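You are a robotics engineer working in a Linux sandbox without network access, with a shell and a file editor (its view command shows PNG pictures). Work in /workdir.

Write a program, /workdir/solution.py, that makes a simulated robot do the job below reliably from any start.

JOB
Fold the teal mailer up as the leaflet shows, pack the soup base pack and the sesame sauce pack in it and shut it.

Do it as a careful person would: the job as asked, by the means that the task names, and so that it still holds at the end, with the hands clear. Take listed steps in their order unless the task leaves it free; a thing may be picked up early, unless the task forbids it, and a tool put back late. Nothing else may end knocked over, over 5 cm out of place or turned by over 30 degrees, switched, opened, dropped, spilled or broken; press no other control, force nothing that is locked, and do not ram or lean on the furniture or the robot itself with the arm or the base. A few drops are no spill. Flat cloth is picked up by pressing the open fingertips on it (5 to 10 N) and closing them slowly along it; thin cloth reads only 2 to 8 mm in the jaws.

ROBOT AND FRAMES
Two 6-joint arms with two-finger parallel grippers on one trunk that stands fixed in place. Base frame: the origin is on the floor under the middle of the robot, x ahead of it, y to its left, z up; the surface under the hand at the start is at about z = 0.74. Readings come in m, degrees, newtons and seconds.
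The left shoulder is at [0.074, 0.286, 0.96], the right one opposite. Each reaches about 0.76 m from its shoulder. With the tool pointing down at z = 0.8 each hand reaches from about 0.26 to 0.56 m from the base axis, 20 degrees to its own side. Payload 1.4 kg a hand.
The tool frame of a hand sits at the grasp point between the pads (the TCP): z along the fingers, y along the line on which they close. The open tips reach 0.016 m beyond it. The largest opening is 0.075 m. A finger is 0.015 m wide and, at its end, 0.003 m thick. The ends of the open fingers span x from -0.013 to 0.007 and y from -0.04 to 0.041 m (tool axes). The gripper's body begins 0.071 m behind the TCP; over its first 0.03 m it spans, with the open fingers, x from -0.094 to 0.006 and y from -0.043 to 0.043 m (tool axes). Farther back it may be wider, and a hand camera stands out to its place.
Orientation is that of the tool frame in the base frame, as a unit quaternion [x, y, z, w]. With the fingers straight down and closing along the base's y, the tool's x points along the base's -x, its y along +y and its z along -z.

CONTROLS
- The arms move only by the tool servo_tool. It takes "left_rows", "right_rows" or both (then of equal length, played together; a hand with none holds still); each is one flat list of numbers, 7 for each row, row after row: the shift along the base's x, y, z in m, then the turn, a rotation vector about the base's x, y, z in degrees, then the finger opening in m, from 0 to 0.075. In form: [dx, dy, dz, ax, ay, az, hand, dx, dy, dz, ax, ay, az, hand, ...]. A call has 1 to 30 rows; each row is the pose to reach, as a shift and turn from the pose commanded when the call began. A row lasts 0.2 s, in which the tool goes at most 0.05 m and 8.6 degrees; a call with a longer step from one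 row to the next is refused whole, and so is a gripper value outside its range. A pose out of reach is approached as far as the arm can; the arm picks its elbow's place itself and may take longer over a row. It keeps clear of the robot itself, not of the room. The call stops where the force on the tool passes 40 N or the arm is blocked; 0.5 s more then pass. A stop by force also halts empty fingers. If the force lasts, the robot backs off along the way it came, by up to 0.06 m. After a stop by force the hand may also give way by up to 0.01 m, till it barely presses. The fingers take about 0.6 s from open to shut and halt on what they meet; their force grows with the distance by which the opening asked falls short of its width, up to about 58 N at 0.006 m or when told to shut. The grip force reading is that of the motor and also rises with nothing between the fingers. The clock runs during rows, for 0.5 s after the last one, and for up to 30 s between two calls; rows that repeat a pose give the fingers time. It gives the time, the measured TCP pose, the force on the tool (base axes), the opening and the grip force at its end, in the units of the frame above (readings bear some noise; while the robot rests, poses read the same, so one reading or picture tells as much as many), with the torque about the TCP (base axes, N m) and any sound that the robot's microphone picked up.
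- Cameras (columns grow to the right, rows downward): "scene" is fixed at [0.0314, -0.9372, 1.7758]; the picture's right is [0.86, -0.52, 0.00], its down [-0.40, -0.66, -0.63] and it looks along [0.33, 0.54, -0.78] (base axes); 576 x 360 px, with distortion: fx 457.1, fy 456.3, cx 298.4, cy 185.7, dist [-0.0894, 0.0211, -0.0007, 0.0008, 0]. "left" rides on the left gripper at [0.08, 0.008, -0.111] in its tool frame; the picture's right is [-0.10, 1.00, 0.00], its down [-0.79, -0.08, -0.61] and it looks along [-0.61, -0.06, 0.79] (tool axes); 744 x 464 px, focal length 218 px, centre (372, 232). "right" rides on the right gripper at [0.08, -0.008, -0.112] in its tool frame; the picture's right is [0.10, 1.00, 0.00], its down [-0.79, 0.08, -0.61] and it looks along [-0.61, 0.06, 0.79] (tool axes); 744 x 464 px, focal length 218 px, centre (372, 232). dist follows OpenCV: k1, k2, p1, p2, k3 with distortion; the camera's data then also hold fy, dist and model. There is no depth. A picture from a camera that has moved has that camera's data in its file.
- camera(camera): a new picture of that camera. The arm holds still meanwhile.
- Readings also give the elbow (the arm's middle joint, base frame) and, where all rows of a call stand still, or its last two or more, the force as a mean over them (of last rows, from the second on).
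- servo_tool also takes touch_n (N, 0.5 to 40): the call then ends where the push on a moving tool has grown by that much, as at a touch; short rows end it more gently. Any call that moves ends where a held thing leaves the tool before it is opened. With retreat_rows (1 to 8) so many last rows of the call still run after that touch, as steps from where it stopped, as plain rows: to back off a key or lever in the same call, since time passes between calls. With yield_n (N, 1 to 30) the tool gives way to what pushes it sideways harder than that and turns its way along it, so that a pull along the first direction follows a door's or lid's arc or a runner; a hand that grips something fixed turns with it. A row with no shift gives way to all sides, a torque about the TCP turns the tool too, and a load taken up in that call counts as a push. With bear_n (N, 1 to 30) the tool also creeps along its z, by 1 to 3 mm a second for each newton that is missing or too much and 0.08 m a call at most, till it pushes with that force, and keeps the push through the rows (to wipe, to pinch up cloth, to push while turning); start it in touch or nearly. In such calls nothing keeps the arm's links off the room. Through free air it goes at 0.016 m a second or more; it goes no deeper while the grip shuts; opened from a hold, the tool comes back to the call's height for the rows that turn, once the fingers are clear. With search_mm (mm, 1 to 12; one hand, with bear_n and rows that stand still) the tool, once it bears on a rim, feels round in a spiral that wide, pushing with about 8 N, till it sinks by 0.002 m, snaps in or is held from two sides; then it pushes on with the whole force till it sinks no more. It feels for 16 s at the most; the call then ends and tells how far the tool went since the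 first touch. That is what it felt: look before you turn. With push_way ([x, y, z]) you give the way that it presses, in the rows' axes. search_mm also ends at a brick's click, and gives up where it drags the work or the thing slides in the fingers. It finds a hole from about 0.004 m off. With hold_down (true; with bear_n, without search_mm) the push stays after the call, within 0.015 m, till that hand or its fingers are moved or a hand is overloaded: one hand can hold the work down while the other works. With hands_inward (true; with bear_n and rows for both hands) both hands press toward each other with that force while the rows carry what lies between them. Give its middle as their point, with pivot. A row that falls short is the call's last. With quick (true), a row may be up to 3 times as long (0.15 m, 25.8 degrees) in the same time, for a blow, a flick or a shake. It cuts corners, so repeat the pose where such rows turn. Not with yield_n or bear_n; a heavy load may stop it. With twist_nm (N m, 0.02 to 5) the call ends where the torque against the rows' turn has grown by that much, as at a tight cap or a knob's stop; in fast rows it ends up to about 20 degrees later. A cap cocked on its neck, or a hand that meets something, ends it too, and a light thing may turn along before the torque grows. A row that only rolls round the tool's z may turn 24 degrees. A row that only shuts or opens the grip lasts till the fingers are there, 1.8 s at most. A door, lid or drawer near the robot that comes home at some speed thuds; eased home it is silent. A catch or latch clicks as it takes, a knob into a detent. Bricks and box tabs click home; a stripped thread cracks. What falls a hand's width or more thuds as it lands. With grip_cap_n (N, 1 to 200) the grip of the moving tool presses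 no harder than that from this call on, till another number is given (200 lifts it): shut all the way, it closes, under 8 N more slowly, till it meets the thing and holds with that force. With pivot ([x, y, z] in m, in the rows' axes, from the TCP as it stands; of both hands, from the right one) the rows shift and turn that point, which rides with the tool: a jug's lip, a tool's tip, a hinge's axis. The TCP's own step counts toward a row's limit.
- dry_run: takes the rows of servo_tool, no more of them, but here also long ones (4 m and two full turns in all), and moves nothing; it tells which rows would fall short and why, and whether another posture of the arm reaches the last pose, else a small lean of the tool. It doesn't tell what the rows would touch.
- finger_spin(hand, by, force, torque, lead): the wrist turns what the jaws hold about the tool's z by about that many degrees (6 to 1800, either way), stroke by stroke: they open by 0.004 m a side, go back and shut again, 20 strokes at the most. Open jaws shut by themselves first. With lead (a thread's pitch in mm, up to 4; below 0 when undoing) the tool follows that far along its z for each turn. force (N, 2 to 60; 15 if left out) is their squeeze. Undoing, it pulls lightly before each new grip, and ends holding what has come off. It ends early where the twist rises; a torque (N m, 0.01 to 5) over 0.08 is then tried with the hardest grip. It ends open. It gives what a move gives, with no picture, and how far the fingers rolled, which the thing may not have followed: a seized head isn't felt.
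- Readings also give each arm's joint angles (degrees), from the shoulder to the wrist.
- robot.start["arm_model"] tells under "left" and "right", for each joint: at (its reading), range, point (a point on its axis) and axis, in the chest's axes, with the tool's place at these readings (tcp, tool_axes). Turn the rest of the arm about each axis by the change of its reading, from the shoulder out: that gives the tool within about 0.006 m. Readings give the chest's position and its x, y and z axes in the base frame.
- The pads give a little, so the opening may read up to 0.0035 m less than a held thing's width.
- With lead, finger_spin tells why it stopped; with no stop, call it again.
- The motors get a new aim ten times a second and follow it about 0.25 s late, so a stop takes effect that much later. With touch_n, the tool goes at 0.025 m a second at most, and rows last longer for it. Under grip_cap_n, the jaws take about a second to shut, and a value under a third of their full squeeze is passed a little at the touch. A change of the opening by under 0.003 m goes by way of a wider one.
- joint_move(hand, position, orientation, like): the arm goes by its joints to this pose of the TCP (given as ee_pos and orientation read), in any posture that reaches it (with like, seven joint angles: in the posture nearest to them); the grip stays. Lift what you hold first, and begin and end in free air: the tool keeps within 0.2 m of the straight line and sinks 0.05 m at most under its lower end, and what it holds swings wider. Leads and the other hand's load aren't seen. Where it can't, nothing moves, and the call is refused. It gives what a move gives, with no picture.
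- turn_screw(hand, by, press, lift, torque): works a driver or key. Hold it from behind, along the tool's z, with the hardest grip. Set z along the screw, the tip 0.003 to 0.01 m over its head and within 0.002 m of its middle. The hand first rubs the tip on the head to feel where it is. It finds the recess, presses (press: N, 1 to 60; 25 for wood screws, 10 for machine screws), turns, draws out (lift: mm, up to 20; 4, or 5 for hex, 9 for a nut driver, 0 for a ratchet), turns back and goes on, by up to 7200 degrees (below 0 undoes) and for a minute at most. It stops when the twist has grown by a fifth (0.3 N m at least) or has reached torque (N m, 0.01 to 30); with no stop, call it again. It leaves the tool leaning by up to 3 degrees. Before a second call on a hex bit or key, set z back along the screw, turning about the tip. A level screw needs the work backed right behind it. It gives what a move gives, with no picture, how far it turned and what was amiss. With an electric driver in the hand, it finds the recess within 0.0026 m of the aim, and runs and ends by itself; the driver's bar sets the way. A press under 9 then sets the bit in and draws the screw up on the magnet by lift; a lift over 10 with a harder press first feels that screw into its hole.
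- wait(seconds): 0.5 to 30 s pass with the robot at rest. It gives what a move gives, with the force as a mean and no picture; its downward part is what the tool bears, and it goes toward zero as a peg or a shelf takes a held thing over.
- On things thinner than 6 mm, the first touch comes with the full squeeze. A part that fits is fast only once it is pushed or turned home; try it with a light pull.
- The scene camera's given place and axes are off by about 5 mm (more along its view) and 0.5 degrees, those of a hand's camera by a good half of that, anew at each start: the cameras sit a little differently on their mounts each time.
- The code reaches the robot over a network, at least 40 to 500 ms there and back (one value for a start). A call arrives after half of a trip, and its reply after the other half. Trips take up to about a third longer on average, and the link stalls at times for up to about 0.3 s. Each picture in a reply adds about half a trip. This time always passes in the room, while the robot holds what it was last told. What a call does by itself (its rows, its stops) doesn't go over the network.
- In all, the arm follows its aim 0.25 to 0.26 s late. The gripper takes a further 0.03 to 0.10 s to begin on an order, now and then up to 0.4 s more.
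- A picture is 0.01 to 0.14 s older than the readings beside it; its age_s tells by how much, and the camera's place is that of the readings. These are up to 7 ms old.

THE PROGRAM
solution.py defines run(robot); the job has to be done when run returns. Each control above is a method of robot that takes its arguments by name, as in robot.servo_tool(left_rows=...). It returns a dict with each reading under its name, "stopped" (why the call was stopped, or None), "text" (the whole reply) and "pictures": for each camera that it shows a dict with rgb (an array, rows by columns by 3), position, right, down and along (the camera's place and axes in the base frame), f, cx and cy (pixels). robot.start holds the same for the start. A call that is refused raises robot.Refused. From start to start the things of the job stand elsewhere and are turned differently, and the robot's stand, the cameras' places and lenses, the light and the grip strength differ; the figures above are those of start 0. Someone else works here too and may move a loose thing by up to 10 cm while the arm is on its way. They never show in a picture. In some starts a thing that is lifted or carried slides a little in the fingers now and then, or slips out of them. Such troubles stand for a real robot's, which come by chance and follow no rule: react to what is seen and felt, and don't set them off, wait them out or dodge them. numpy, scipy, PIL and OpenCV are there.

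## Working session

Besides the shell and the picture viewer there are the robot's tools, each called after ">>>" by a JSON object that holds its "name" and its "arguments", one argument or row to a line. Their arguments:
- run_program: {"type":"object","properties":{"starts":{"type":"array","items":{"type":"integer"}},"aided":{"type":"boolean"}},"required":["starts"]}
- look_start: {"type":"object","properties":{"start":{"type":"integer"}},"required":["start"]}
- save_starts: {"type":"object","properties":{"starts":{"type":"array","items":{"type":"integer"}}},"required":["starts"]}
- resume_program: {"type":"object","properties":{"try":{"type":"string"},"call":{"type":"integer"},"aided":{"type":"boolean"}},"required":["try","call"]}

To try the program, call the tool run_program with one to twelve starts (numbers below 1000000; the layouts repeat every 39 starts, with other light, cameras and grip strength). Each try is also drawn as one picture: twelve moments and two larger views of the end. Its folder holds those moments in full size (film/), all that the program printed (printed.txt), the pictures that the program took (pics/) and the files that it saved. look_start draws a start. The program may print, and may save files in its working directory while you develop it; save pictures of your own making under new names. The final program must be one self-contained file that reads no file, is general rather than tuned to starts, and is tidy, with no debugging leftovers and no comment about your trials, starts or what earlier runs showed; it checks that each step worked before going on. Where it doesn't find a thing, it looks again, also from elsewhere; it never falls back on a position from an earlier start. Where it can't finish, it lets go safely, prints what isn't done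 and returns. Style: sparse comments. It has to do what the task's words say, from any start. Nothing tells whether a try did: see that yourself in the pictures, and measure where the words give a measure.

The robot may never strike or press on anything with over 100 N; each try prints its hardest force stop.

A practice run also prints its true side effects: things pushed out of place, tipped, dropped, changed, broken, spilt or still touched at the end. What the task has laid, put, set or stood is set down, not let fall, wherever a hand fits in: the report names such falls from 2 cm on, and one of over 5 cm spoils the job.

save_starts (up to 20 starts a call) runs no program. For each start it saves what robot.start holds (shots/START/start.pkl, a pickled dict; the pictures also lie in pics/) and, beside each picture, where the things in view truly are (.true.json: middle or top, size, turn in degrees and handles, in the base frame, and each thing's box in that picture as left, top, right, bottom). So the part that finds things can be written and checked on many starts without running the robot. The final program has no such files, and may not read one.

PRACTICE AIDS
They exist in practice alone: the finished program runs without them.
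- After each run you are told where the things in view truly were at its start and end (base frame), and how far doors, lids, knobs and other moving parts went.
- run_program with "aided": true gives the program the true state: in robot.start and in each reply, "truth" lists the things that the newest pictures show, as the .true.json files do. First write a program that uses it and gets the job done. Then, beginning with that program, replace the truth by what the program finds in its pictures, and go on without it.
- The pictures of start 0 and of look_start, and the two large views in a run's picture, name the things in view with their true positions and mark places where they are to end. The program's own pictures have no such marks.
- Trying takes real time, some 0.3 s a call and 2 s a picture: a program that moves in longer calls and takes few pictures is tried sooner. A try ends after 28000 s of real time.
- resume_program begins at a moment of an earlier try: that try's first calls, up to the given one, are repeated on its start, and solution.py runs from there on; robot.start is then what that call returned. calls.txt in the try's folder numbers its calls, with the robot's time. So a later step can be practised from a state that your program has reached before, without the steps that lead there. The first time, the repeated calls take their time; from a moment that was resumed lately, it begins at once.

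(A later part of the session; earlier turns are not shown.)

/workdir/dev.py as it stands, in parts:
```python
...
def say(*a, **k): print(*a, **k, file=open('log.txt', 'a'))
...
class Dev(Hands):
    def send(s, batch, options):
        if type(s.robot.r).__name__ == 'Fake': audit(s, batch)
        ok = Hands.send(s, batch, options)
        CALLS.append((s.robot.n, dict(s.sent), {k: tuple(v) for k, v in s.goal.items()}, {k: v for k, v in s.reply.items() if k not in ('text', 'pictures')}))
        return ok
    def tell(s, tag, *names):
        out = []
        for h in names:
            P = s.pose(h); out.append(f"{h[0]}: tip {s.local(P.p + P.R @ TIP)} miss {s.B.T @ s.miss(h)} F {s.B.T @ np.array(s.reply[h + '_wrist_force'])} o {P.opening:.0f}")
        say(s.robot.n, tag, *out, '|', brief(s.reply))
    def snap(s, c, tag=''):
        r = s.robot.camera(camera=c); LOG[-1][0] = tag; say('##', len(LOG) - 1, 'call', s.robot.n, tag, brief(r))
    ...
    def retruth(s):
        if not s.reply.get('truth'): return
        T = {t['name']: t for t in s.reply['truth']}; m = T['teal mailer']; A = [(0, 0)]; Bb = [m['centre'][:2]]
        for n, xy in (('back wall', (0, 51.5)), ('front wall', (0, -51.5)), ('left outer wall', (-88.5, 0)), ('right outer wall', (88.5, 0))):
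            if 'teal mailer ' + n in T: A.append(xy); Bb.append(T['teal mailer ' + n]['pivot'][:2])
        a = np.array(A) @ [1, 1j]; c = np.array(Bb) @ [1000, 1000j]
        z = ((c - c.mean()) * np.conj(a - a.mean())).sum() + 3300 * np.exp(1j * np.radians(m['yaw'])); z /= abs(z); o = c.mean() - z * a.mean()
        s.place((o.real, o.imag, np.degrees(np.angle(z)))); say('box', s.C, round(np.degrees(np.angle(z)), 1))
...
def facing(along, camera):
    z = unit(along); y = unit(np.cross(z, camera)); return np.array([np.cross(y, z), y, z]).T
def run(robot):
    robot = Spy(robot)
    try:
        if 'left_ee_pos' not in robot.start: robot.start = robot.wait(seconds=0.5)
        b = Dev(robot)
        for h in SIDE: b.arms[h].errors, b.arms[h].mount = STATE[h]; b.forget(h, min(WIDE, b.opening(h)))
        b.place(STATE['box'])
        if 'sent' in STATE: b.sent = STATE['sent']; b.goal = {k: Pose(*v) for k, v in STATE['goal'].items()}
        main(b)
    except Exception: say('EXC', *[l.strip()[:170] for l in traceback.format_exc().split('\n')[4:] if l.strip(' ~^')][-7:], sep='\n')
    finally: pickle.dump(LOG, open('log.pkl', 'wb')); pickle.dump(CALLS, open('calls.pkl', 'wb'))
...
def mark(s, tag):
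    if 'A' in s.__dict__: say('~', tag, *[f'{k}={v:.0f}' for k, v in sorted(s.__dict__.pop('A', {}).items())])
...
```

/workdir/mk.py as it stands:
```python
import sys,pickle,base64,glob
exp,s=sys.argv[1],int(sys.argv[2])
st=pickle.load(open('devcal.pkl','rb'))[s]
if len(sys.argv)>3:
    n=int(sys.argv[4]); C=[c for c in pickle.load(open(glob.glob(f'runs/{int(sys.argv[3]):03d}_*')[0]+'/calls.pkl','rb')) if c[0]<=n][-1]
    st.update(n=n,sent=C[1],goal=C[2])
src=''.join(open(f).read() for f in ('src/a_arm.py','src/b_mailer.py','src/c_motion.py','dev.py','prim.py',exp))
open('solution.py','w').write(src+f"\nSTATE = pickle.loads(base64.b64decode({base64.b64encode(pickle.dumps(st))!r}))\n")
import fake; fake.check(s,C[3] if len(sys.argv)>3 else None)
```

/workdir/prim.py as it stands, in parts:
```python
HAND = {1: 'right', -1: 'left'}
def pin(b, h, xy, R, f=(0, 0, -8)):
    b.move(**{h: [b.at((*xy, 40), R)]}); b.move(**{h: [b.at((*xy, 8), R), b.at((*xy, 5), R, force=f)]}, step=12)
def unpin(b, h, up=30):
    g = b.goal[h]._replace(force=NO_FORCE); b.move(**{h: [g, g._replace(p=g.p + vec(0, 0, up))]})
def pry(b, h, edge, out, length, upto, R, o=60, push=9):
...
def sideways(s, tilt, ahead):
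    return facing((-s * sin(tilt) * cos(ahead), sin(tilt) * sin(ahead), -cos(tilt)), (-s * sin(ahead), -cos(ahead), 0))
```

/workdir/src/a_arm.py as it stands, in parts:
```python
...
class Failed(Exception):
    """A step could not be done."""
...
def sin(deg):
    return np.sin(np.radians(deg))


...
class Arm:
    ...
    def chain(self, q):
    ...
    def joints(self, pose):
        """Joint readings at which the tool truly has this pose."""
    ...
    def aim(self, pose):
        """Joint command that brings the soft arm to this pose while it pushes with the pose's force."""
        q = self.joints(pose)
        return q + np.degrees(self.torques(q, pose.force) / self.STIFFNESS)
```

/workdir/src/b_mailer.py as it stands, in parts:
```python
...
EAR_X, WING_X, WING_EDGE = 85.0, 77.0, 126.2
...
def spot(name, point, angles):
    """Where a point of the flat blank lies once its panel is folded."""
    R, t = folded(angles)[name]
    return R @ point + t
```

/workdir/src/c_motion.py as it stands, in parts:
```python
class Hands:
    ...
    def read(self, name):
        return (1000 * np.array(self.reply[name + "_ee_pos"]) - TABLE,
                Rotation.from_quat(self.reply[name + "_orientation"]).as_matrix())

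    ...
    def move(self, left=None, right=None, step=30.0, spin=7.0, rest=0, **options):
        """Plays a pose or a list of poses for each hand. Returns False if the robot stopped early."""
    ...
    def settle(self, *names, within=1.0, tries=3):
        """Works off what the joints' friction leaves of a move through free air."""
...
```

>>> {"name": "run_program", "arguments": {
  "starts": [38],
  "aided": true
}}

```text
start 38: the program ran to its end; ended at 42 s after 30 calls; force stops 0; side effects: kit box is still touched; picture: runs/022_start38/film.png
truly, at the start (base frame, m): teal mailer middle [0.376, -0.141, 0.741], turned -92.0 degrees; soup base pack middle [0.367, 0.159, 0.748], turned 19.0 degrees; teal mailer inside top [0.38, -0.141, 0.743], turned -92.0 degrees; sesame sauce pack middle [0.517, 0.159, 0.748], turned 48.0 degrees; teal mailer right front ear middle [0.292, -0.245, 0.741], turned to -0.0 degrees (shut 90.0, open 0.0); teal mailer right outer wall middle [0.371, -0.259, 0.741], turned to -0.0 degrees (shut 90.0, open 0.0); teal mailer front wall middle [0.295, -0.137, 0.741], turned to 0.0 degrees (shut 90.0, open 0.0); teal mailer right wall top middle [0.37, -0.291, 0.741], turned to -0.0 degrees (shut 90.0, open 0.0); teal mailer right inner wall middle [0.368, -0.323, 0.741], turned to -0.0 degrees (shut 90.0, open 0.0); teal mailer right back ear middle [0.451, -0.251, 0.741], turned to 0.0 degrees (shut 90.0, open 0.0); teal mailer back wall middle [0.457, -0.144, 0.741], turned to -0.0 degrees (shut 90.0, open 0.0); teal mailer left front ear middle [0.301, -0.03, 0.741], turned to -0.0 degrees (shut 90.0, open 0.0); teal mailer left outer wall middle [0.381, -0.023, 0.741], turned to -0.0 degrees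 (shut 90.0, open 0.0); teal mailer right lid wing middle [0.532, -0.246, 0.741], turned to 0.0 degrees (shut 90.0, open 0.0); teal mailer left back ear middle [0.46, -0.036, 0.741], turned to 0.0 degrees (shut 90.0, open 0.0); teal mailer lid middle [0.536, -0.147, 0.741], turned to -0.0 degrees (shut 90.0, open 0.0)
truly, at the end (base frame, m): teal mailer middle [0.385, -0.135, 0.741], turned -86.0 degrees; soup base pack middle [0.367, 0.159, 0.748], turned 19.0 degrees; teal mailer inside top [0.389, -0.135, 0.743], turned -86.0 degrees; sesame sauce pack middle [0.517, 0.159, 0.748], turned 48.0 degrees; teal mailer right back ear middle [0.472, -0.228, 0.759], turned to 52.3 degrees (shut 90.0, open 0.0); teal mailer front wall middle [0.305, -0.141, 0.742], turned to 0.2 degrees (shut 90.0, open 0.0); teal mailer right outer wall middle [0.394, -0.253, 0.742], turned to 0.1 degrees (shut 90.0, open 0.0); teal mailer left outer wall middle [0.376, -0.018, 0.742], turned to 0.0 degrees (shut 90.0, open 0.0); teal mailer left front ear middle [0.298, -0.034, 0.742], turned to 0.0 degrees (shut 90.0, open 0.0); teal mailer right wall top middle [0.396, -0.286, 0.742], turned to -0.0 degrees (shut 90.0, open 0.0); teal mailer back wall middle [0.466, -0.129, 0.742], turned to 0.2 degrees (shut 90.0, open 0.0); teal mailer right inner wall middle [0.399, -0.318, 0.742], turned to -0.0 degrees (shut 90.0, open 0.0); teal mailer left wall top middle [0.374, 0.015, 0.742], turned to -0.0 degrees (shut 90.0, open 0.0); teal mailer right front ear middle [0.314, -0.248, 0.742], turned to 0.0 degrees (shut 90.0, open 0.0); teal mailer left back ear middle [0.457, -0.022, 0.742], turned to 0.0 degrees (shut 90.0, open 0.0); teal mailer right lid wing middle [0.553, -0.222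, 0.742], turned to 0.0 degrees (shut 90.0, open 0.0)
truly, parts that move: teal mailer right front ear turns from 90 (shut) to 0 (open) degrees: -0 at the start, -0 to -0 on the way, 0 at the end; teal mailer right outer wall turns from 90 (shut) to 0 (open) degrees: -0 at the start, -0 to 0.2 on the way, 0.1 at the end; teal mailer front wall turns from 90 (shut) to 0 (open) degrees: 0 at the start, 0 to 0.2 on the way, 0.2 at the end; teal mailer right wall top turns from 90 (shut) to 0 (open) degrees: -0 at the start, -0 to -0 on the way, -0 at the end; teal mailer right inner wall turns from 90 (shut) to 0 (open) degrees: -0 at the start, -0 to -0 on the way, -0 at the end; teal mailer right back ear turns from 90 (shut) to 0 (open) degrees: 0 at the start, 0 to 102.4 on the way, 52.3 at the end; teal mailer back wall turns from 90 (shut) to 0 (open) degrees: -0 at the start, -0 to 4.7 on the way, 0.2 at the end; teal mailer left front ear turns from 90 (shut) to 0 (open) degrees: -0 at the start, -0 to -0 on the way, 0 at the end
```

```bash
cd /workdir; ./ll 1 2 3 4
```

```text
## 0 call 4 box=[376,-141,741],-92,0
9 push r: tip [101.7 66. 3.4] miss [0. -2. -0.3] F [6.2 -1.1 3.8] o 61 | box=[376,-141,741],-92,0
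10 arc r: tip [96.4 65.5 23.5] miss [3. -2.5 -6.6] F [6.9 0.5 0.8] o 61 | box=[376,-141,741],-92,0 rbe=26
11 off r: tip [112.4 66.8 25.5] miss [-1.3 -1.2 -3.6] F [-1.5 2. -0.6] o 60 | box=[376,-141,741],-92,0 rbe=7
box [375.6 -140.8 0. ] -92.2
## 1 call 20 before box=[376,-141,741],-92,0 rbe=7
21 in r: tip [120.1 89.6 1.7] miss [5.1 1.6 -3.3] F [4.2 3.6 -0.2] o 0 | box=[377,-141,741],-92,0 rbe=15
22 in r: tip [104.1 96. 1.6] miss [9.1 4. -4.4] F [3.8 -3.7 1.3] o 0 | box=[379,-140,741],-90,0 rbe=27
23 in r: tip [84.8 96.6 2. ] miss [4.8 1.6 -5. ] F [2.1 2.1 -0.2] o 0 | box=[379,-139,741],-90,0 rbe=48
24 in r: tip [74.8 103. 1.8] miss [14.8 3. -6.2] F [6.8 -3.4 3.7] o 0 | box=[383,-137,741],-88,0 bw=1 rbe=52
## 2 call 25 in box=[383,-137,741],-88,0 bw=1 rbe=52
26 arc 40 r: tip [72.7 102.2 9. ] miss [12.7 8.6 -19.4] F [3.9 8.6 -6.5] o 0 | box=[385,-135,742],-86,0 bw=5 rbe=54
27 arc 70 r: tip [64.4 76.5 36.5] miss [4.4 1.9 -9.3] F [2.3 0.6 -1.3] o 0 | box=[385,-135,741],-86,0 rbe=102
28 arc 100 r: tip [59. 49.4 46.8] miss [-1. 0. -4.6] F [0.8 2.9 -0.7] o 0 | box=[385,-135,741],-86,0 rbe=52
## 3 call 29 100 box=[385,-135,741],-86,0 rbe=52
## 4 call 30 box=[385,-135,741],-86,0 rbe=52
```

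View /workdir/v/a.png

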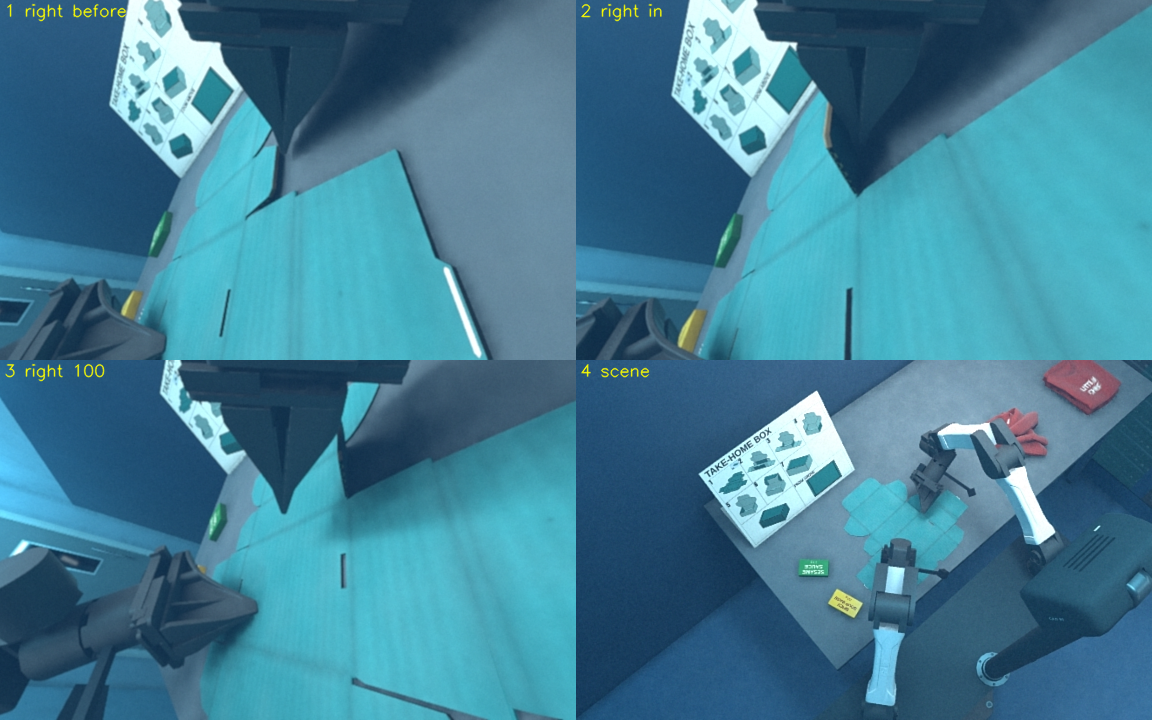

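```bash
cd /workdir; cat > e4.py <<'E'
def main(b):
    at=b.at
    RR=facing((-sin(5),sin(12),-1),(0,-1,0))
    b.move(right=at((140,168,60),RR,60,-1),left=at((-50,168,80),sideways(-1,45,40)))
    pin(b,'left',(-50,168),sideways(-1,45,40),(2.5,0,-12)); b.snap('right')
    pry(b,'right',(WING_EDGE,168),(1,0),49,50,RR,push=5); b.mark('pry'); b.retruth()
    unpin(b,'left')
    pin(b,'left',(-20,-15),sideways(-1,45,45),(2,2,-12)); b.mark('pin')
    A=lambda p,a=20:at(p,sideways(1,55,a))
    b.move(right=[A((145,165,40))]); b.move(right=A((136,165,7))); b.settle('right'); b.snap('right','before')
    for p in ((105,160,8),(90,155,14),(75,150,14),(55,135,14),(55,122,16)):
        b.move(right=A(p),step=6); b.tell('in','right')
    b.snap('right','in')
    arc=lambda a:A(spot('back',(55,122,-5),{'back':a}),np.interp(a,(10,90,140),(20,-5,-10)))
    for a in (40,70,100):
        b.move(right=[arc(a-20),arc(a-10),arc(a)],step=8); b.tell(f'arc {a}','right')
    b.snap('right','100'); b.snap('scene'); b.mark('sweep')
E
python3 mk.py e4.py 38
```

```text
~ pry gap=98 lbody=27 lcam=66 loff=-113 lslack=16 lx=377 rbody=73 rcam=92 roff=-33 rslack=18 rx=410
~ pin gap=118 lbody=27 lcam=66 loff=-97 lslack=28 lx=191
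~ sweep gap=111 rbody=14 rcam=49 roff=-0 rslack=26 rx=320
fake ok
```

>>> {"name": "run_program", "arguments": {
  "starts": [38],
  "aided": true
}}

```text
start 38: the program ran to its end; ended at 44 s after 30 calls; force stops 0; side effects: kit box is still touched; picture: runs/023_start38/film.png
truly, at the start (base frame, m): teal mailer middle [0.376, -0.141, 0.741], turned -92.0 degrees; soup base pack middle [0.367, 0.159, 0.748], turned 19.0 degrees; teal mailer inside top [0.38, -0.141, 0.743], turned -92.0 degrees; sesame sauce pack middle [0.517, 0.159, 0.748], turned 48.0 degrees; teal mailer right front ear middle [0.292, -0.245, 0.741], turned to -0.0 degrees (shut 90.0, open 0.0); teal mailer right outer wall middle [0.371, -0.259, 0.741], turned to -0.0 degrees (shut 90.0, open 0.0); teal mailer front wall middle [0.295, -0.137, 0.741], turned to 0.0 degrees (shut 90.0, open 0.0); teal mailer right wall top middle [0.37, -0.291, 0.741], turned to -0.0 degrees (shut 90.0, open 0.0); teal mailer right inner wall middle [0.368, -0.323, 0.741], turned to -0.0 degrees (shut 90.0, open 0.0); teal mailer right back ear middle [0.451, -0.251, 0.741], turned to 0.0 degrees (shut 90.0, open 0.0); teal mailer back wall middle [0.457, -0.144, 0.741], turned to -0.0 degrees (shut 90.0, open 0.0); teal mailer left front ear middle [0.301, -0.03, 0.741], turned to -0.0 degrees (shut 90.0, open 0.0); teal mailer left outer wall middle [0.381, -0.023, 0.741], turned to -0.0 degrees (shut 90.0, open 0.0); teal mailer right lid wing middle [0.532, -0.246, 0.741], turned to 0.0 degrees (shut 90.0, open 0.0); teal mailer left back ear middle [0.46, -0.036, 0.741], turned to 0.0 degrees (shut 90.0, open 0.0); teal mailer lid middle [0.536, -0.147, 0.741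], turned to -0.0 degrees (shut 90.0, open 0.0)
truly, at the end (base frame, m): teal mailer middle [0.372, -0.127, 0.741], turned -86.0 degrees; soup base pack middle [0.367, 0.159, 0.748], turned 19.0 degrees; teal mailer inside top [0.376, -0.127, 0.743], turned -86.0 degrees; sesame sauce pack middle [0.517, 0.159, 0.748], turned 48.0 degrees; teal mailer front wall middle [0.292, -0.132, 0.742], turned to 0.1 degrees (shut 90.0, open 0.0); teal mailer left outer wall middle [0.365, -0.009, 0.741], turned to 0.0 degrees (shut 90.0, open 0.0); teal mailer left front ear middle [0.286, -0.025, 0.742], turned to 0.0 degrees (shut 90.0, open 0.0); teal mailer right back ear middle [0.458, -0.229, 0.742], turned to 0.0 degrees (shut 90.0, open 0.0); teal mailer back wall middle [0.453, -0.122, 0.741], turned to -0.0 degrees (shut 90.0, open 0.0); teal mailer right outer wall middle [0.379, -0.245, 0.742], turned to 0.2 degrees (shut 90.0, open 0.0); teal mailer left wall top middle [0.363, 0.024, 0.742], turned to -0.0 degrees (shut 90.0, open 0.0); teal mailer right wall top middle [0.381, -0.278, 0.742], turned to -0.0 degrees (shut 90.0, open 0.0); teal mailer left back ear middle [0.445, -0.015, 0.742], turned to 0.1 degrees (shut 90.0, open 0.0); teal mailer right lid wing middle [0.539, -0.215, 0.742], turned to 0.1 degrees (shut 90.0, open 0.0); teal mailer left inner wall middle [0.361, 0.055, 0.742], turned to -0.0 degrees (shut 90.0, open 0.0); teal mailer right front ear middle [0.299, -0.239, 0.742], turned to 0.0 degrees (shut 90.0, open 0.0)
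truly, parts that move: teal mailer right front ear turns from 90 (shut) to 0 (open) degrees: -0 at the start, -0 to -0 on the way, 0 at the end; teal mailer right outer wall turns from 90 (shut) to 0 (open) degrees: -0 at the start, -0 to 0.2 on the way, 0.2 at the end; teal mailer front wall turns from 90 (shut) to 0 (open) degrees: 0 at the start, 0 to 0.1 on the way, 0.1 at the end; teal mailer right wall top turns from 90 (shut) to 0 (open) degrees: -0 at the start, -0 to -0 on the way, -0 at the end; teal mailer right inner wall turns from 90 (shut) to 0 (open) degrees: -0 at the start, -0 to -0 on the way, -0 at the end; teal mailer right back ear turns from 90 (shut) to 0 (open) degrees: 0 at the start, 0 to 0 on the way, 0 at the end; teal mailer back wall turns from 90 (shut) to 0 (open) degrees: -0 at the start, -0 to -0 on the way, -0 at the end; teal mailer left front ear turns from 90 (shut) to 0 (open) degrees: -0 at the start, -0 to -0 on the way, 0 at the end
```

```bash
cd /workdir; ./ll 1 2 3 4
```

```text
 !! 3 ['stopped in row 10 (left hand): the arm was blocked; the commanded pose is now the measured one']
## 0 call 4 box=[376,-141,742],-92,0
8 push r: tip [89.8 166. 4.5] miss [-6.5 -2. 0.7] F [4.9 1.9 4.5] o 60 | box=[374,-137,742],-91,0
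9 arc r: tip [50.1 159.8 31.3] miss [-28.8 -8.2 -10. ] F [0.8 -1.3 -0.8] o 60 | box=[368,-122,742],-87,0
10 off r: tip [107.8 164.9 34.5] miss [-0.5 -3.1 -5.8] F [-0.4 -4.7 0.3] o 60 | box=[368,-122,742],-87,0
box [368.4 -122. 0. ] -86.5
## 1 call 19 before box=[372,-127,741],-87,0
20 in r: tip [101.6 158.6 8.3] miss [-3.4 -1.4 0.3] F [1.3 4.4 -1.9] o 0 | box=[372,-127,741],-87,0
21 in r: tip [86.7 153.9 13.9] miss [-3.3 -1.1 -0.1] F [1.9 2.7 -3.2] o 0 | box=[372,-127,741],-87,0
22 in r: tip [72.3 149.1 14.5] miss [-2.7 -0.9 0.5] F [0.8 3. -1.6] o 0 | box=[372,-127,741],-86,0
23 in r: tip [52.2 133.4 13.5] miss [-2.8 -1.6 -0.5] F [1. 2.9 -2.1] o 0 | box=[372,-127,741],-86,0
24 in r: tip [51.7 121.3 17.2] miss [-3.3 -0.7 1.2] F [1.1 1.9 -1.5] o 0 | box=[372,-127,741],-86,0
## 2 call 25 in box=[372,-127,741],-86,0
26 arc 40 r: tip [52.8 109.2 42.2] miss [-2.2 -0.5 0.4] F [-0.9 -0.7 -0.6] o 0 | box=[372,-127,741],-86,0
27 arc 70 r: tip [52.3 79.8 64.9] miss [-2.7 -1.9 -0.6] F [-0.2 -0.6 -1.3] o 0 | box=[372,-127,741],-86,0
28 arc 100 r: tip [51.4 46.6 72.7] miss [-3.6 1. 0.7] F [0.5 3.6 -0.1] o 0 | box=[372,-127,741],-86,0
## 3 call 29 100 box=[372,-127,741],-86,0
## 4 call 30 box=[372,-127,741],-86,0
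```

View /workdir/v/a.png

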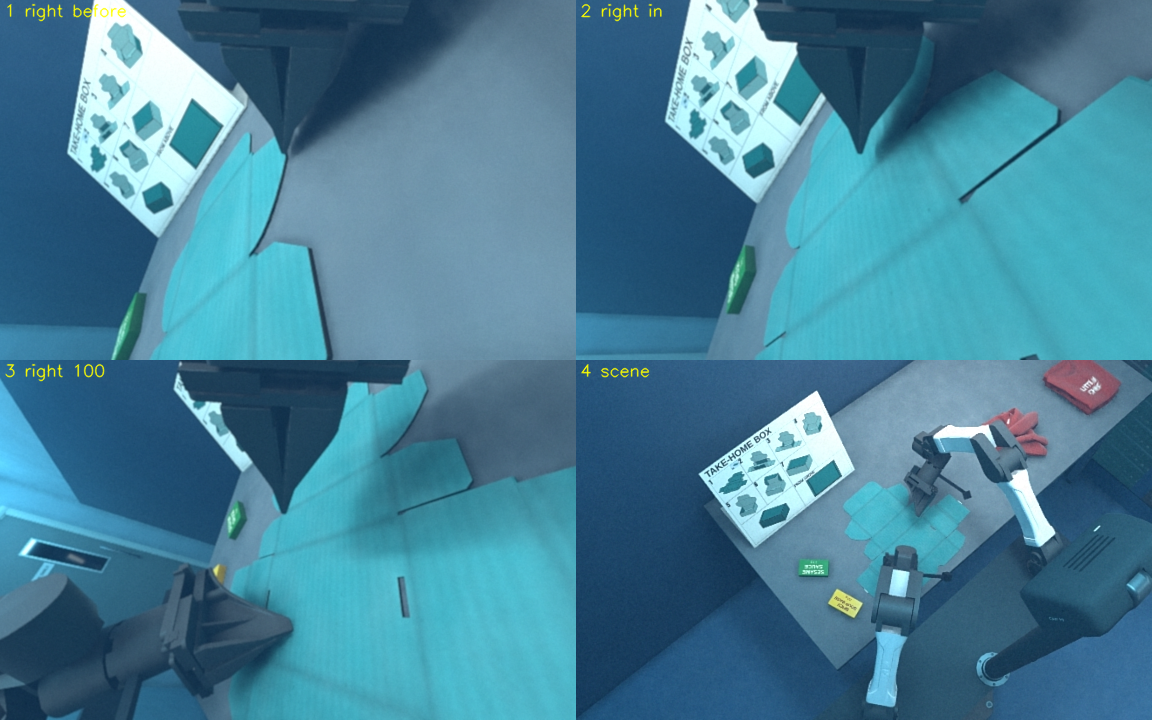

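```bash
cd /workdir; python3 - <<'E'
s=open('prim.py').read()
i=s.index("def pin("); j=s.index("def unpin(")
s=s[:i]+'''def capped(b, h, P):
    arm = b.arms[h]; off = np.linalg.norm(arm.chain(arm.aim(P))[0] - arm.chain(arm.joints(P))[0])
    return P._replace(force=P.force * min(1, 88 / off))
def pin(b, h, xy, R, f=(0, 0, -8), o=0):
    P = capped(b, h, b.at((*xy, 5), R, o, force=f)); say('~ pin force', b.B.T @ P.force)
    b.move(**{h: [b.at((*xy, 30), R, o)]}); b.move(**{h: [b.at((*xy, 8), R, o), P]}, step=12)
'''+s[j:]
open('prim.py','w').write(s)
s=open('dev.py').read()
s=s.replace("        return ok\n","        if not ok and not options: raise Failed('stopped')\n        return ok\n")
s=s.replace("][-7:], sep","][-7:] if type(robot.r).__name__ == 'Fake' or 'stopped' not in traceback.format_exc() else ['stopped'], sep")
open('dev.py','w').write(s)
s=open('e4.py').read()
s=s.replace("(-50,168,80),sideways(-1,45,40)","(-100,168,80),sideways(-1,36,50)").replace("(-50,168),sideways(-1,45,40)","(-100,168),sideways(-1,36,50)")
open('e4.py','w').write(s)
E
python3 mk.py e4.py 38
```

```text
~ pin force [  2.2  -0.  -10.4]
~ pry gap=127 lbody=40 lcam=81 loff=-89 lslack=16 lx=387 rbody=73 rcam=92 roff=-33 rslack=18 rx=410
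~ pin force [  1.9   1.9 -11.5]
~ pin gap=145 lbody=27 lcam=66 loff=-88 lslack=28 lx=191
~ sweep gap=111 rbody=14 rcam=49 roff=-0 rslack=26 rx=320
fake ok
```

>>> {"name": "run_program", "arguments": {
  "starts": [38],
  "aided": true
}}

```text
start 38: the program ran to its end; ended at 42 s after 29 calls; force stops 0; side effects: kit box is still touched; picture: runs/024_start38/film.png
truly, at the start (base frame, m): teal mailer middle [0.376, -0.141, 0.741], turned -92.0 degrees; soup base pack middle [0.367, 0.159, 0.748], turned 19.0 degrees; teal mailer inside top [0.38, -0.141, 0.743], turned -92.0 degrees; sesame sauce pack middle [0.517, 0.159, 0.748], turned 48.0 degrees; teal mailer right front ear middle [0.292, -0.245, 0.741], turned to -0.0 degrees (shut 90.0, open 0.0); teal mailer right outer wall middle [0.371, -0.259, 0.741], turned to -0.0 degrees (shut 90.0, open 0.0); teal mailer front wall middle [0.295, -0.137, 0.741], turned to 0.0 degrees (shut 90.0, open 0.0); teal mailer right wall top middle [0.37, -0.291, 0.741], turned to -0.0 degrees (shut 90.0, open 0.0); teal mailer right inner wall middle [0.368, -0.323, 0.741], turned to -0.0 degrees (shut 90.0, open 0.0); teal mailer right back ear middle [0.451, -0.251, 0.741], turned to 0.0 degrees (shut 90.0, open 0.0); teal mailer back wall middle [0.457, -0.144, 0.741], turned to -0.0 degrees (shut 90.0, open 0.0); teal mailer left front ear middle [0.301, -0.03, 0.741], turned to -0.0 degrees (shut 90.0, open 0.0); teal mailer left outer wall middle [0.381, -0.023, 0.741], turned to -0.0 degrees (shut 90.0, open 0.0); teal mailer right lid wing middle [0.532, -0.246, 0.741], turned to 0.0 degrees (shut 90.0, open 0.0); teal mailer left back ear middle [0.46, -0.036, 0.741], turned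 to 0.0 degrees (shut 90.0, open 0.0); teal mailer lid middle [0.536, -0.147, 0.741], turned to -0.0 degrees (shut 90.0, open 0.0)
truly, at the end (base frame, m): teal mailer middle [0.377, -0.14, 0.741], turned -92.0 degrees; soup base pack middle [0.367, 0.159, 0.748], turned 19.0 degrees; teal mailer inside top [0.381, -0.14, 0.743], turned -92.0 degrees; sesame sauce pack middle [0.517, 0.159, 0.748], turned 48.0 degrees; teal mailer front wall middle [0.296, -0.137, 0.742], turned to 0.1 degrees (shut 90.0, open 0.0); teal mailer left outer wall middle [0.381, -0.022, 0.742], turned to 0.2 degrees (shut 90.0, open 0.0); teal mailer left front ear middle [0.301, -0.03, 0.742], turned to 1.3 degrees (shut 90.0, open 0.0); teal mailer right back ear middle [0.453, -0.25, 0.742], turned to 0.1 degrees (shut 90.0, open 0.0); teal mailer right outer wall middle [0.373, -0.258, 0.742], turned to 0.1 degrees (shut 90.0, open 0.0); teal mailer back wall middle [0.458, -0.143, 0.741], turned to 0.0 degrees (shut 90.0, open 0.0); teal mailer left wall top middle [0.382, 0.011, 0.742], turned to 0.3 degrees (shut 90.0, open 0.0); teal mailer right wall top middle [0.372, -0.291, 0.742], turned to 0.0 degrees (shut 90.0, open 0.0); teal mailer left back ear middle [0.46, -0.035, 0.742], turned to 0.9 degrees (shut 90.0, open 0.0); teal mailer right lid wing middle [0.534, -0.244, 0.742], turned to 0.0 degrees (shut 90.0, open 0.0); teal mailer right inner wall middle [0.371, -0.323, 0.742], turned to 0.0 degrees (shut 90.0, open 0.0); teal mailer right front ear middle [0.294, -0.245, 0.742], turned to 0.1 degrees (shut 90.0, open 0.0)
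truly, parts that move: teal mailer right front ear turns from 90 (shut) to 0 (open) degrees: -0 at the start, -0 to 0.1 on the way, 0.1 at the end; teal mailer right outer wall turns from 90 (shut) to 0 (open) degrees: -0 at the start, -0 to 0.1 on the way, 0.1 at the end; teal mailer front wall turns from 90 (shut) to 0 (open) degrees: 0 at the start, 0 to 0.1 on the way, 0.1 at the end; teal mailer right wall top turns from 90 (shut) to 0 (open) degrees: -0 at the start, -0 to -0 on the way, 0 at the end; teal mailer right inner wall turns from 90 (shut) to 0 (open) degrees: -0 at the start, -0 to -0 on the way, 0 at the end; teal mailer right back ear turns from 90 (shut) to 0 (open) degrees: 0 at the start, 0 to 0.1 on the way, 0.1 at the end; teal mailer back wall turns from 90 (shut) to 0 (open) degrees: -0 at the start, -0.1 to -0 on the way, 0 at the end; teal mailer left front ear turns from 90 (shut) to 0 (open) degrees: -0 at the start, -0 to 1.3 on the way, 1.3 at the end
```

```bash
cd /workdir; ./ll 1 2 3 4
```

```text
~ pin force [2.2 -0. -10.4]
## 0 call 4 box=[376,-141,742],-92,0
9 push r: tip [95.2 166.1 4.3] miss [-1.1 -1.9 0.5] F [5.3 1.7 3. ] o 61 | box=[376,-141,742],-92,0
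10 arc r: tip [91.8 166. 25.5] miss [13. -2. -15.8] F [6.3 1.7 -1.3] o 61 | box=[376,-140,746],-92,2 lbe=2 llw=2 low=2 rlw=16
11 off r: tip [107.9 165.9 34.7] miss [-0.5 -2.1 -5.5] F [-1.1 -1.3 0.3] o 60 | box=[376,-140,742],-92,0 lbe=1 rlw=1
box [375.6 -140.3 0. ] -92.2
~ pin force [1.9 1.9 -11.6]
## 1 call 18 before box=[376,-140,741],-93,0 lbe=1 lfe=1 rlw=1
19 in r: tip [105.4 160.6 4.7] miss [0.4 0.6 -3.3] F [2.4 3.4 -1.7] o 0 | box=[377,-140,741],-92,0 lbe=1 lfe=1
20 in r: tip [89.4 153.9 8.3] miss [-0.6 -1.1 -5.7] F [1.1 0.9 -1.3] o 0 | box=[377,-140,741],-92,0 lbe=1 lfe=1
21 in r: tip [73.8 148.1 9. ] miss [-1.2 -1.9 -5. ] F [1. 2.4 -0.6] o 0 | box=[377,-140,741],-92,0 lbe=1 lfe=1
22 in r: tip [53.9 134.5 9.9] miss [-1.1 -0.5 -4.1] F [0. 2.1 -2.7] o 0 | box=[377,-140,741],-92,0 lbe=1 lfe=1
23 in r: tip [52. 120.3 10.7] miss [-3. -1.7 -5.3] F [0.8 2.6 -2.3] o 0 | box=[377,-140,741],-92,0 lbe=1 lfe=1
## 2 call 24 in box=[377,-140,741],-92,0 lbe=1 lfe=1
25 arc 40 r: tip [54.7 108.2 35.8] miss [-0.3 -1.5 -6.1] F [-0.1 1.6 -1.2] o 0 | box=[377,-140,741],-92,0 lbe=1 lfe=1
26 arc 70 r: tip [53.8 79.6 60.2] miss [-1.2 -2.1 -5.3] F [-0.2 -1.5 -0.8] o 0 | box=[377,-140,741],-92,0 lbe=1 lfe=1
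27 arc 100 r: tip [54.3 45.5 68.7] miss [-0.7 -0.2 -3.4] F [0.6 4.6 -1.4] o 0 | box=[377,-140,741],-92,0 lbe=1 lfe=1
## 3 call 28 100 box=[377,-140,741],-92,0 lbe=1 lfe=1
## 4 call 29 box=[377,-140,741],-92,0 lbe=1 lfe=1
```

```bash
cd /workdir; ls; wc -l src/*.py *.py; cat src/a_arm.py
```

```text
cal.pkl
dev.py
devcal.pkl
e4.py
fake.py
fits.pkl
flat.py
half.npy
kin.py
lib0.py
ll
m10.py
m11.py
m12.py
m3.py
m4.py
m5.py
m6.py
m8.py
m9.py
mk.py
mkcal.py
old
pics
prim.py
rd.py
runs
shots
show.py
solution.py
src
start0
tools.py
v
  163 src/a_arm.py
   60 src/b_mailer.py
   89 src/c_motion.py
   98 dev.py
   17 e4.py
   31 fake.py
   70 flat.py
   35 kin.py
   57 lib0.py
   14 m10.py
   10 m11.py
   11 m12.py
   20 m3.py
   16 m4.py
   26 m5.py
   34 m6.py
   13 m8.py
   21 m9.py
    9 mk.py
   21 mkcal.py
   25 prim.py
   11 rd.py
   11 show.py
  454 solution.py
   38 tools.py
 1354 total
"""Folds a roll-end mailer with two arms, packs two packs in it and shuts it.

Lengths are in mm and angles in degrees. The world frame is the base frame lowered to the table top.
The box frame sits under the middle of the box's floor: x to its right side, y toward its lid, z up.
"""
from collections import namedtuple

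import cv2
import numpy as np
from scipy.spatial.transform import Rotation

TABLE = np.array([0.0, 0.0, 740.0])
SIDE = {"left": 1, "right": -1}
DOWN = np.diag([-1.0, 1.0, -1.0])
WIDE = 75.0
TIP = np.array([1.5, 0.0, 16.0])
NO_FORCE = np.zeros(3)

# A pose of the tool, its opening, and the force that the fingertips are to put on what they touch.
Pose = namedtuple("Pose", "p R opening force", defaults=(0.0, NO_FORCE))


class Failed(Exception):
    """A step could not be done."""


def vec(*values):
    return np.array(values, float)


def unit(v):
    v = np.asarray(v, float)
    return v / (np.linalg.norm(v, axis=-1, keepdims=True) + 1e-12)


def sin(deg):
    return np.sin(np.radians(deg))


def cos(deg):
    return np.cos(np.radians(deg))


def heading(v):
    return float(np.degrees(np.arctan2(v[1], v[0])))


def wrap(deg, period=360.0):
    return (deg + period / 2) % period - period / 2


def rot(axis, deg):
    i, j = {"x": (1, 2), "y": (2, 0), "z": (0, 1)}[axis]
    R = np.eye(3)
    R[i, i] = R[j, j] = cos(deg)
    R[j, i] = sin(deg)
    R[i, j] = -R[j, i]
    return R


def turn(rotvec):
    return cv2.Rodrigues(np.radians(np.asarray(rotvec, float)))[0]


def rotvec(R):
    return Rotation.from_matrix(R).as_rotvec(degrees=True)


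def blend(a, b, t):
    return Pose(a.p + t * (b.p - a.p), turn(t * rotvec(b.R @ a.R.T)) @ a.R,
                a.opening + t * (b.opening - a.opening), a.force + t * (b.force - a.force))


class Arm:
    """Kinematics of one arm, and the errors between its readings and its true pose."""

    LIMITS = vec((-148, 173), (-88, 118), (22, 175), (-88, 88), (2, 178), (-118, 118))
    UPPER, FORE, BEND, DROP = 264.0, np.hypot(245, 60), heading((245, 60)), 74.0
    HAND = vec(44, 0, 166.3)
    STIFFNESS = vec(80, 80, 80, 10, 10, 10)
    MASSES = ((1, 1.47, (0, 0, 130)), (2, 0.98, (-54, 0, 122)), (3, 0.47, (6, 0, -57)),
              (4, 0.4, (0, 0, 0)), (5, 0.6, (-10, 0, -70)))
    SAG = vec(0.04, 0.04, 0.16, 0.35, 0.85, 0.85)
    # Spread of the errors: joint zeros, sag, the arm's seat (shift, tilt), the camera's seat (shift, turn).
    SPREAD = np.r_[2, 2, 2, 4, 2, 3, 0.04, 0.08, 0.2, 0.2, 6, 6, 5, 0.5, 0.7, 2, 2, 2, 0.2, 0.2, 0.2]

    def __init__(self, name):
        self.name, self.side = name, SIDE[name]
        self.seat = vec(60, 300 * self.side, 220)
        self.errors = np.zeros(len(self.SPREAD))
        self.mount = vec(80, 7.85 * self.side, -111.6), np.eye(3)

    def chain(self, q):
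        s = self.side
        links = ((2, -s, 0, self.seat), (1, 1, 0, (20, 0, 0)), (1, 1, 0, (0, 0, self.UPPER)),
                 (1, 1, 180, (-60, 0, 245)), (0, s, 90, (0, 0, -self.DROP)), (2, s, 0, (0, 0, 0)))
        p, R, points, axes, frames = np.zeros(3), np.eye(3), [], [], []
        for angle, (axis, sign, zero, offset) in zip(q, links):
            p = p + R @ offset
            R = R @ rot("xyz"[axis], sign * (angle - zero))
            points.append(p)
            axes.append(sign * R[:, axis])
            frames.append(R)
        R = R @ DOWN
        return p + R @ self.HAND, R, np.array(points), np.array(axes), frames

    def solve(self, p, R):
        """Joint angles at which the tool reads as this pose; the arm is stretched out if it is too far."""
        wrist = p - R @ self.HAND - self.seat
        swing = heading(wrist)
        M = rot("z", -swing) @ R @ DOWN
        pitch, roll = heading((M[2, 2], M[0, 2])), heading((M[1, 1], M[1, 0]))
        lean = -np.degrees(np.arcsin(np.clip(M[1, 2], -1, 1)))
        r = np.hypot(*wrist[:2]) - 20 + self.DROP * sin(pitch)
        z = wrist[2] + self.DROP * cos(pitch)
        c = np.clip((r * r + z * z - self.UPPER ** 2 - self.FORE ** 2) / (2 * self.UPPER * self.FORE), -1, 1)
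        fold = np.degrees(np.arccos(c))
        shoulder = heading((z, r)) - heading((self.UPPER + self.FORE * c, self.FORE * sin(fold)))
        elbow = fold + self.BEND
        return vec(-self.side * swing, shoulder, elbow, 180 + pitch - shoulder - elbow,
                   90 + self.side * lean, self.side * roll)

    def slack(self, q):
        return min((q - self.LIMITS[:, 0]).min(), (self.LIMITS[:, 1] - q).min())

    def torques(self, q, force):
        p, R, points, axes, _ = self.chain(q)
        return np.cross(axes, p + R @ TIP - points) @ force / 1000

    def weight(self, q):
        _, _, points, axes, frames = self.chain(q)
        torques = np.zeros(6)
        for k, mass, centre in self.MASSES:
            arm = (points[k] + frames[k] @ centre - points)[:k + 1]
            torques[:k + 1] -= 0.00981 * mass * (axes[:k + 1, 0] * arm[:, 1] - axes[:k + 1, 1] * arm[:, 0])
        return torques

    def tool(self, q, force=NO_FORCE, errors=None):
        """True pose of the tool at these joint readings."""
        e = self.errors if errors is None else errors
        load = self.weight(q) - (self.torques(q, force) if force.any() else 0)
        p, R = self.chain(q + e[:6] + (self.SAG + np.r_[0, e[6:10], 0]) * load)[:2]
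        tilt = turn((e[13], e[14], 0))
        return self.seat + e[10:13] + tilt @ (p - self.seat), tilt @ R

    def camera(self, q, force=NO_FORCE, errors=None):
        e = self.errors if errors is None else errors
        p, R = self.tool(q, force, e)
        return p + R @ (self.mount[0] + e[15:18]), R @ turn(e[18:21]) @ self.mount[1]

    def joints(self, pose):
        """Joint readings at which the tool truly has this pose."""
        p, R = pose.p, pose.R
        for _ in range(3):
            q = self.solve(p, R)
            (read_p, read_R), (true_p, true_R) = self.chain(q)[:2], self.tool(q, pose.force)
            p, R = pose.p + read_p - true_p, pose.R @ true_R.T @ read_R
        return self.solve(p, R)

    def aim(self, pose):
        """Joint command that brings the soft arm to this pose while it pushes with the pose's force."""
        q = self.joints(pose)
        return q + np.degrees(self.torques(q, pose.force) / self.STIFFNESS)
```

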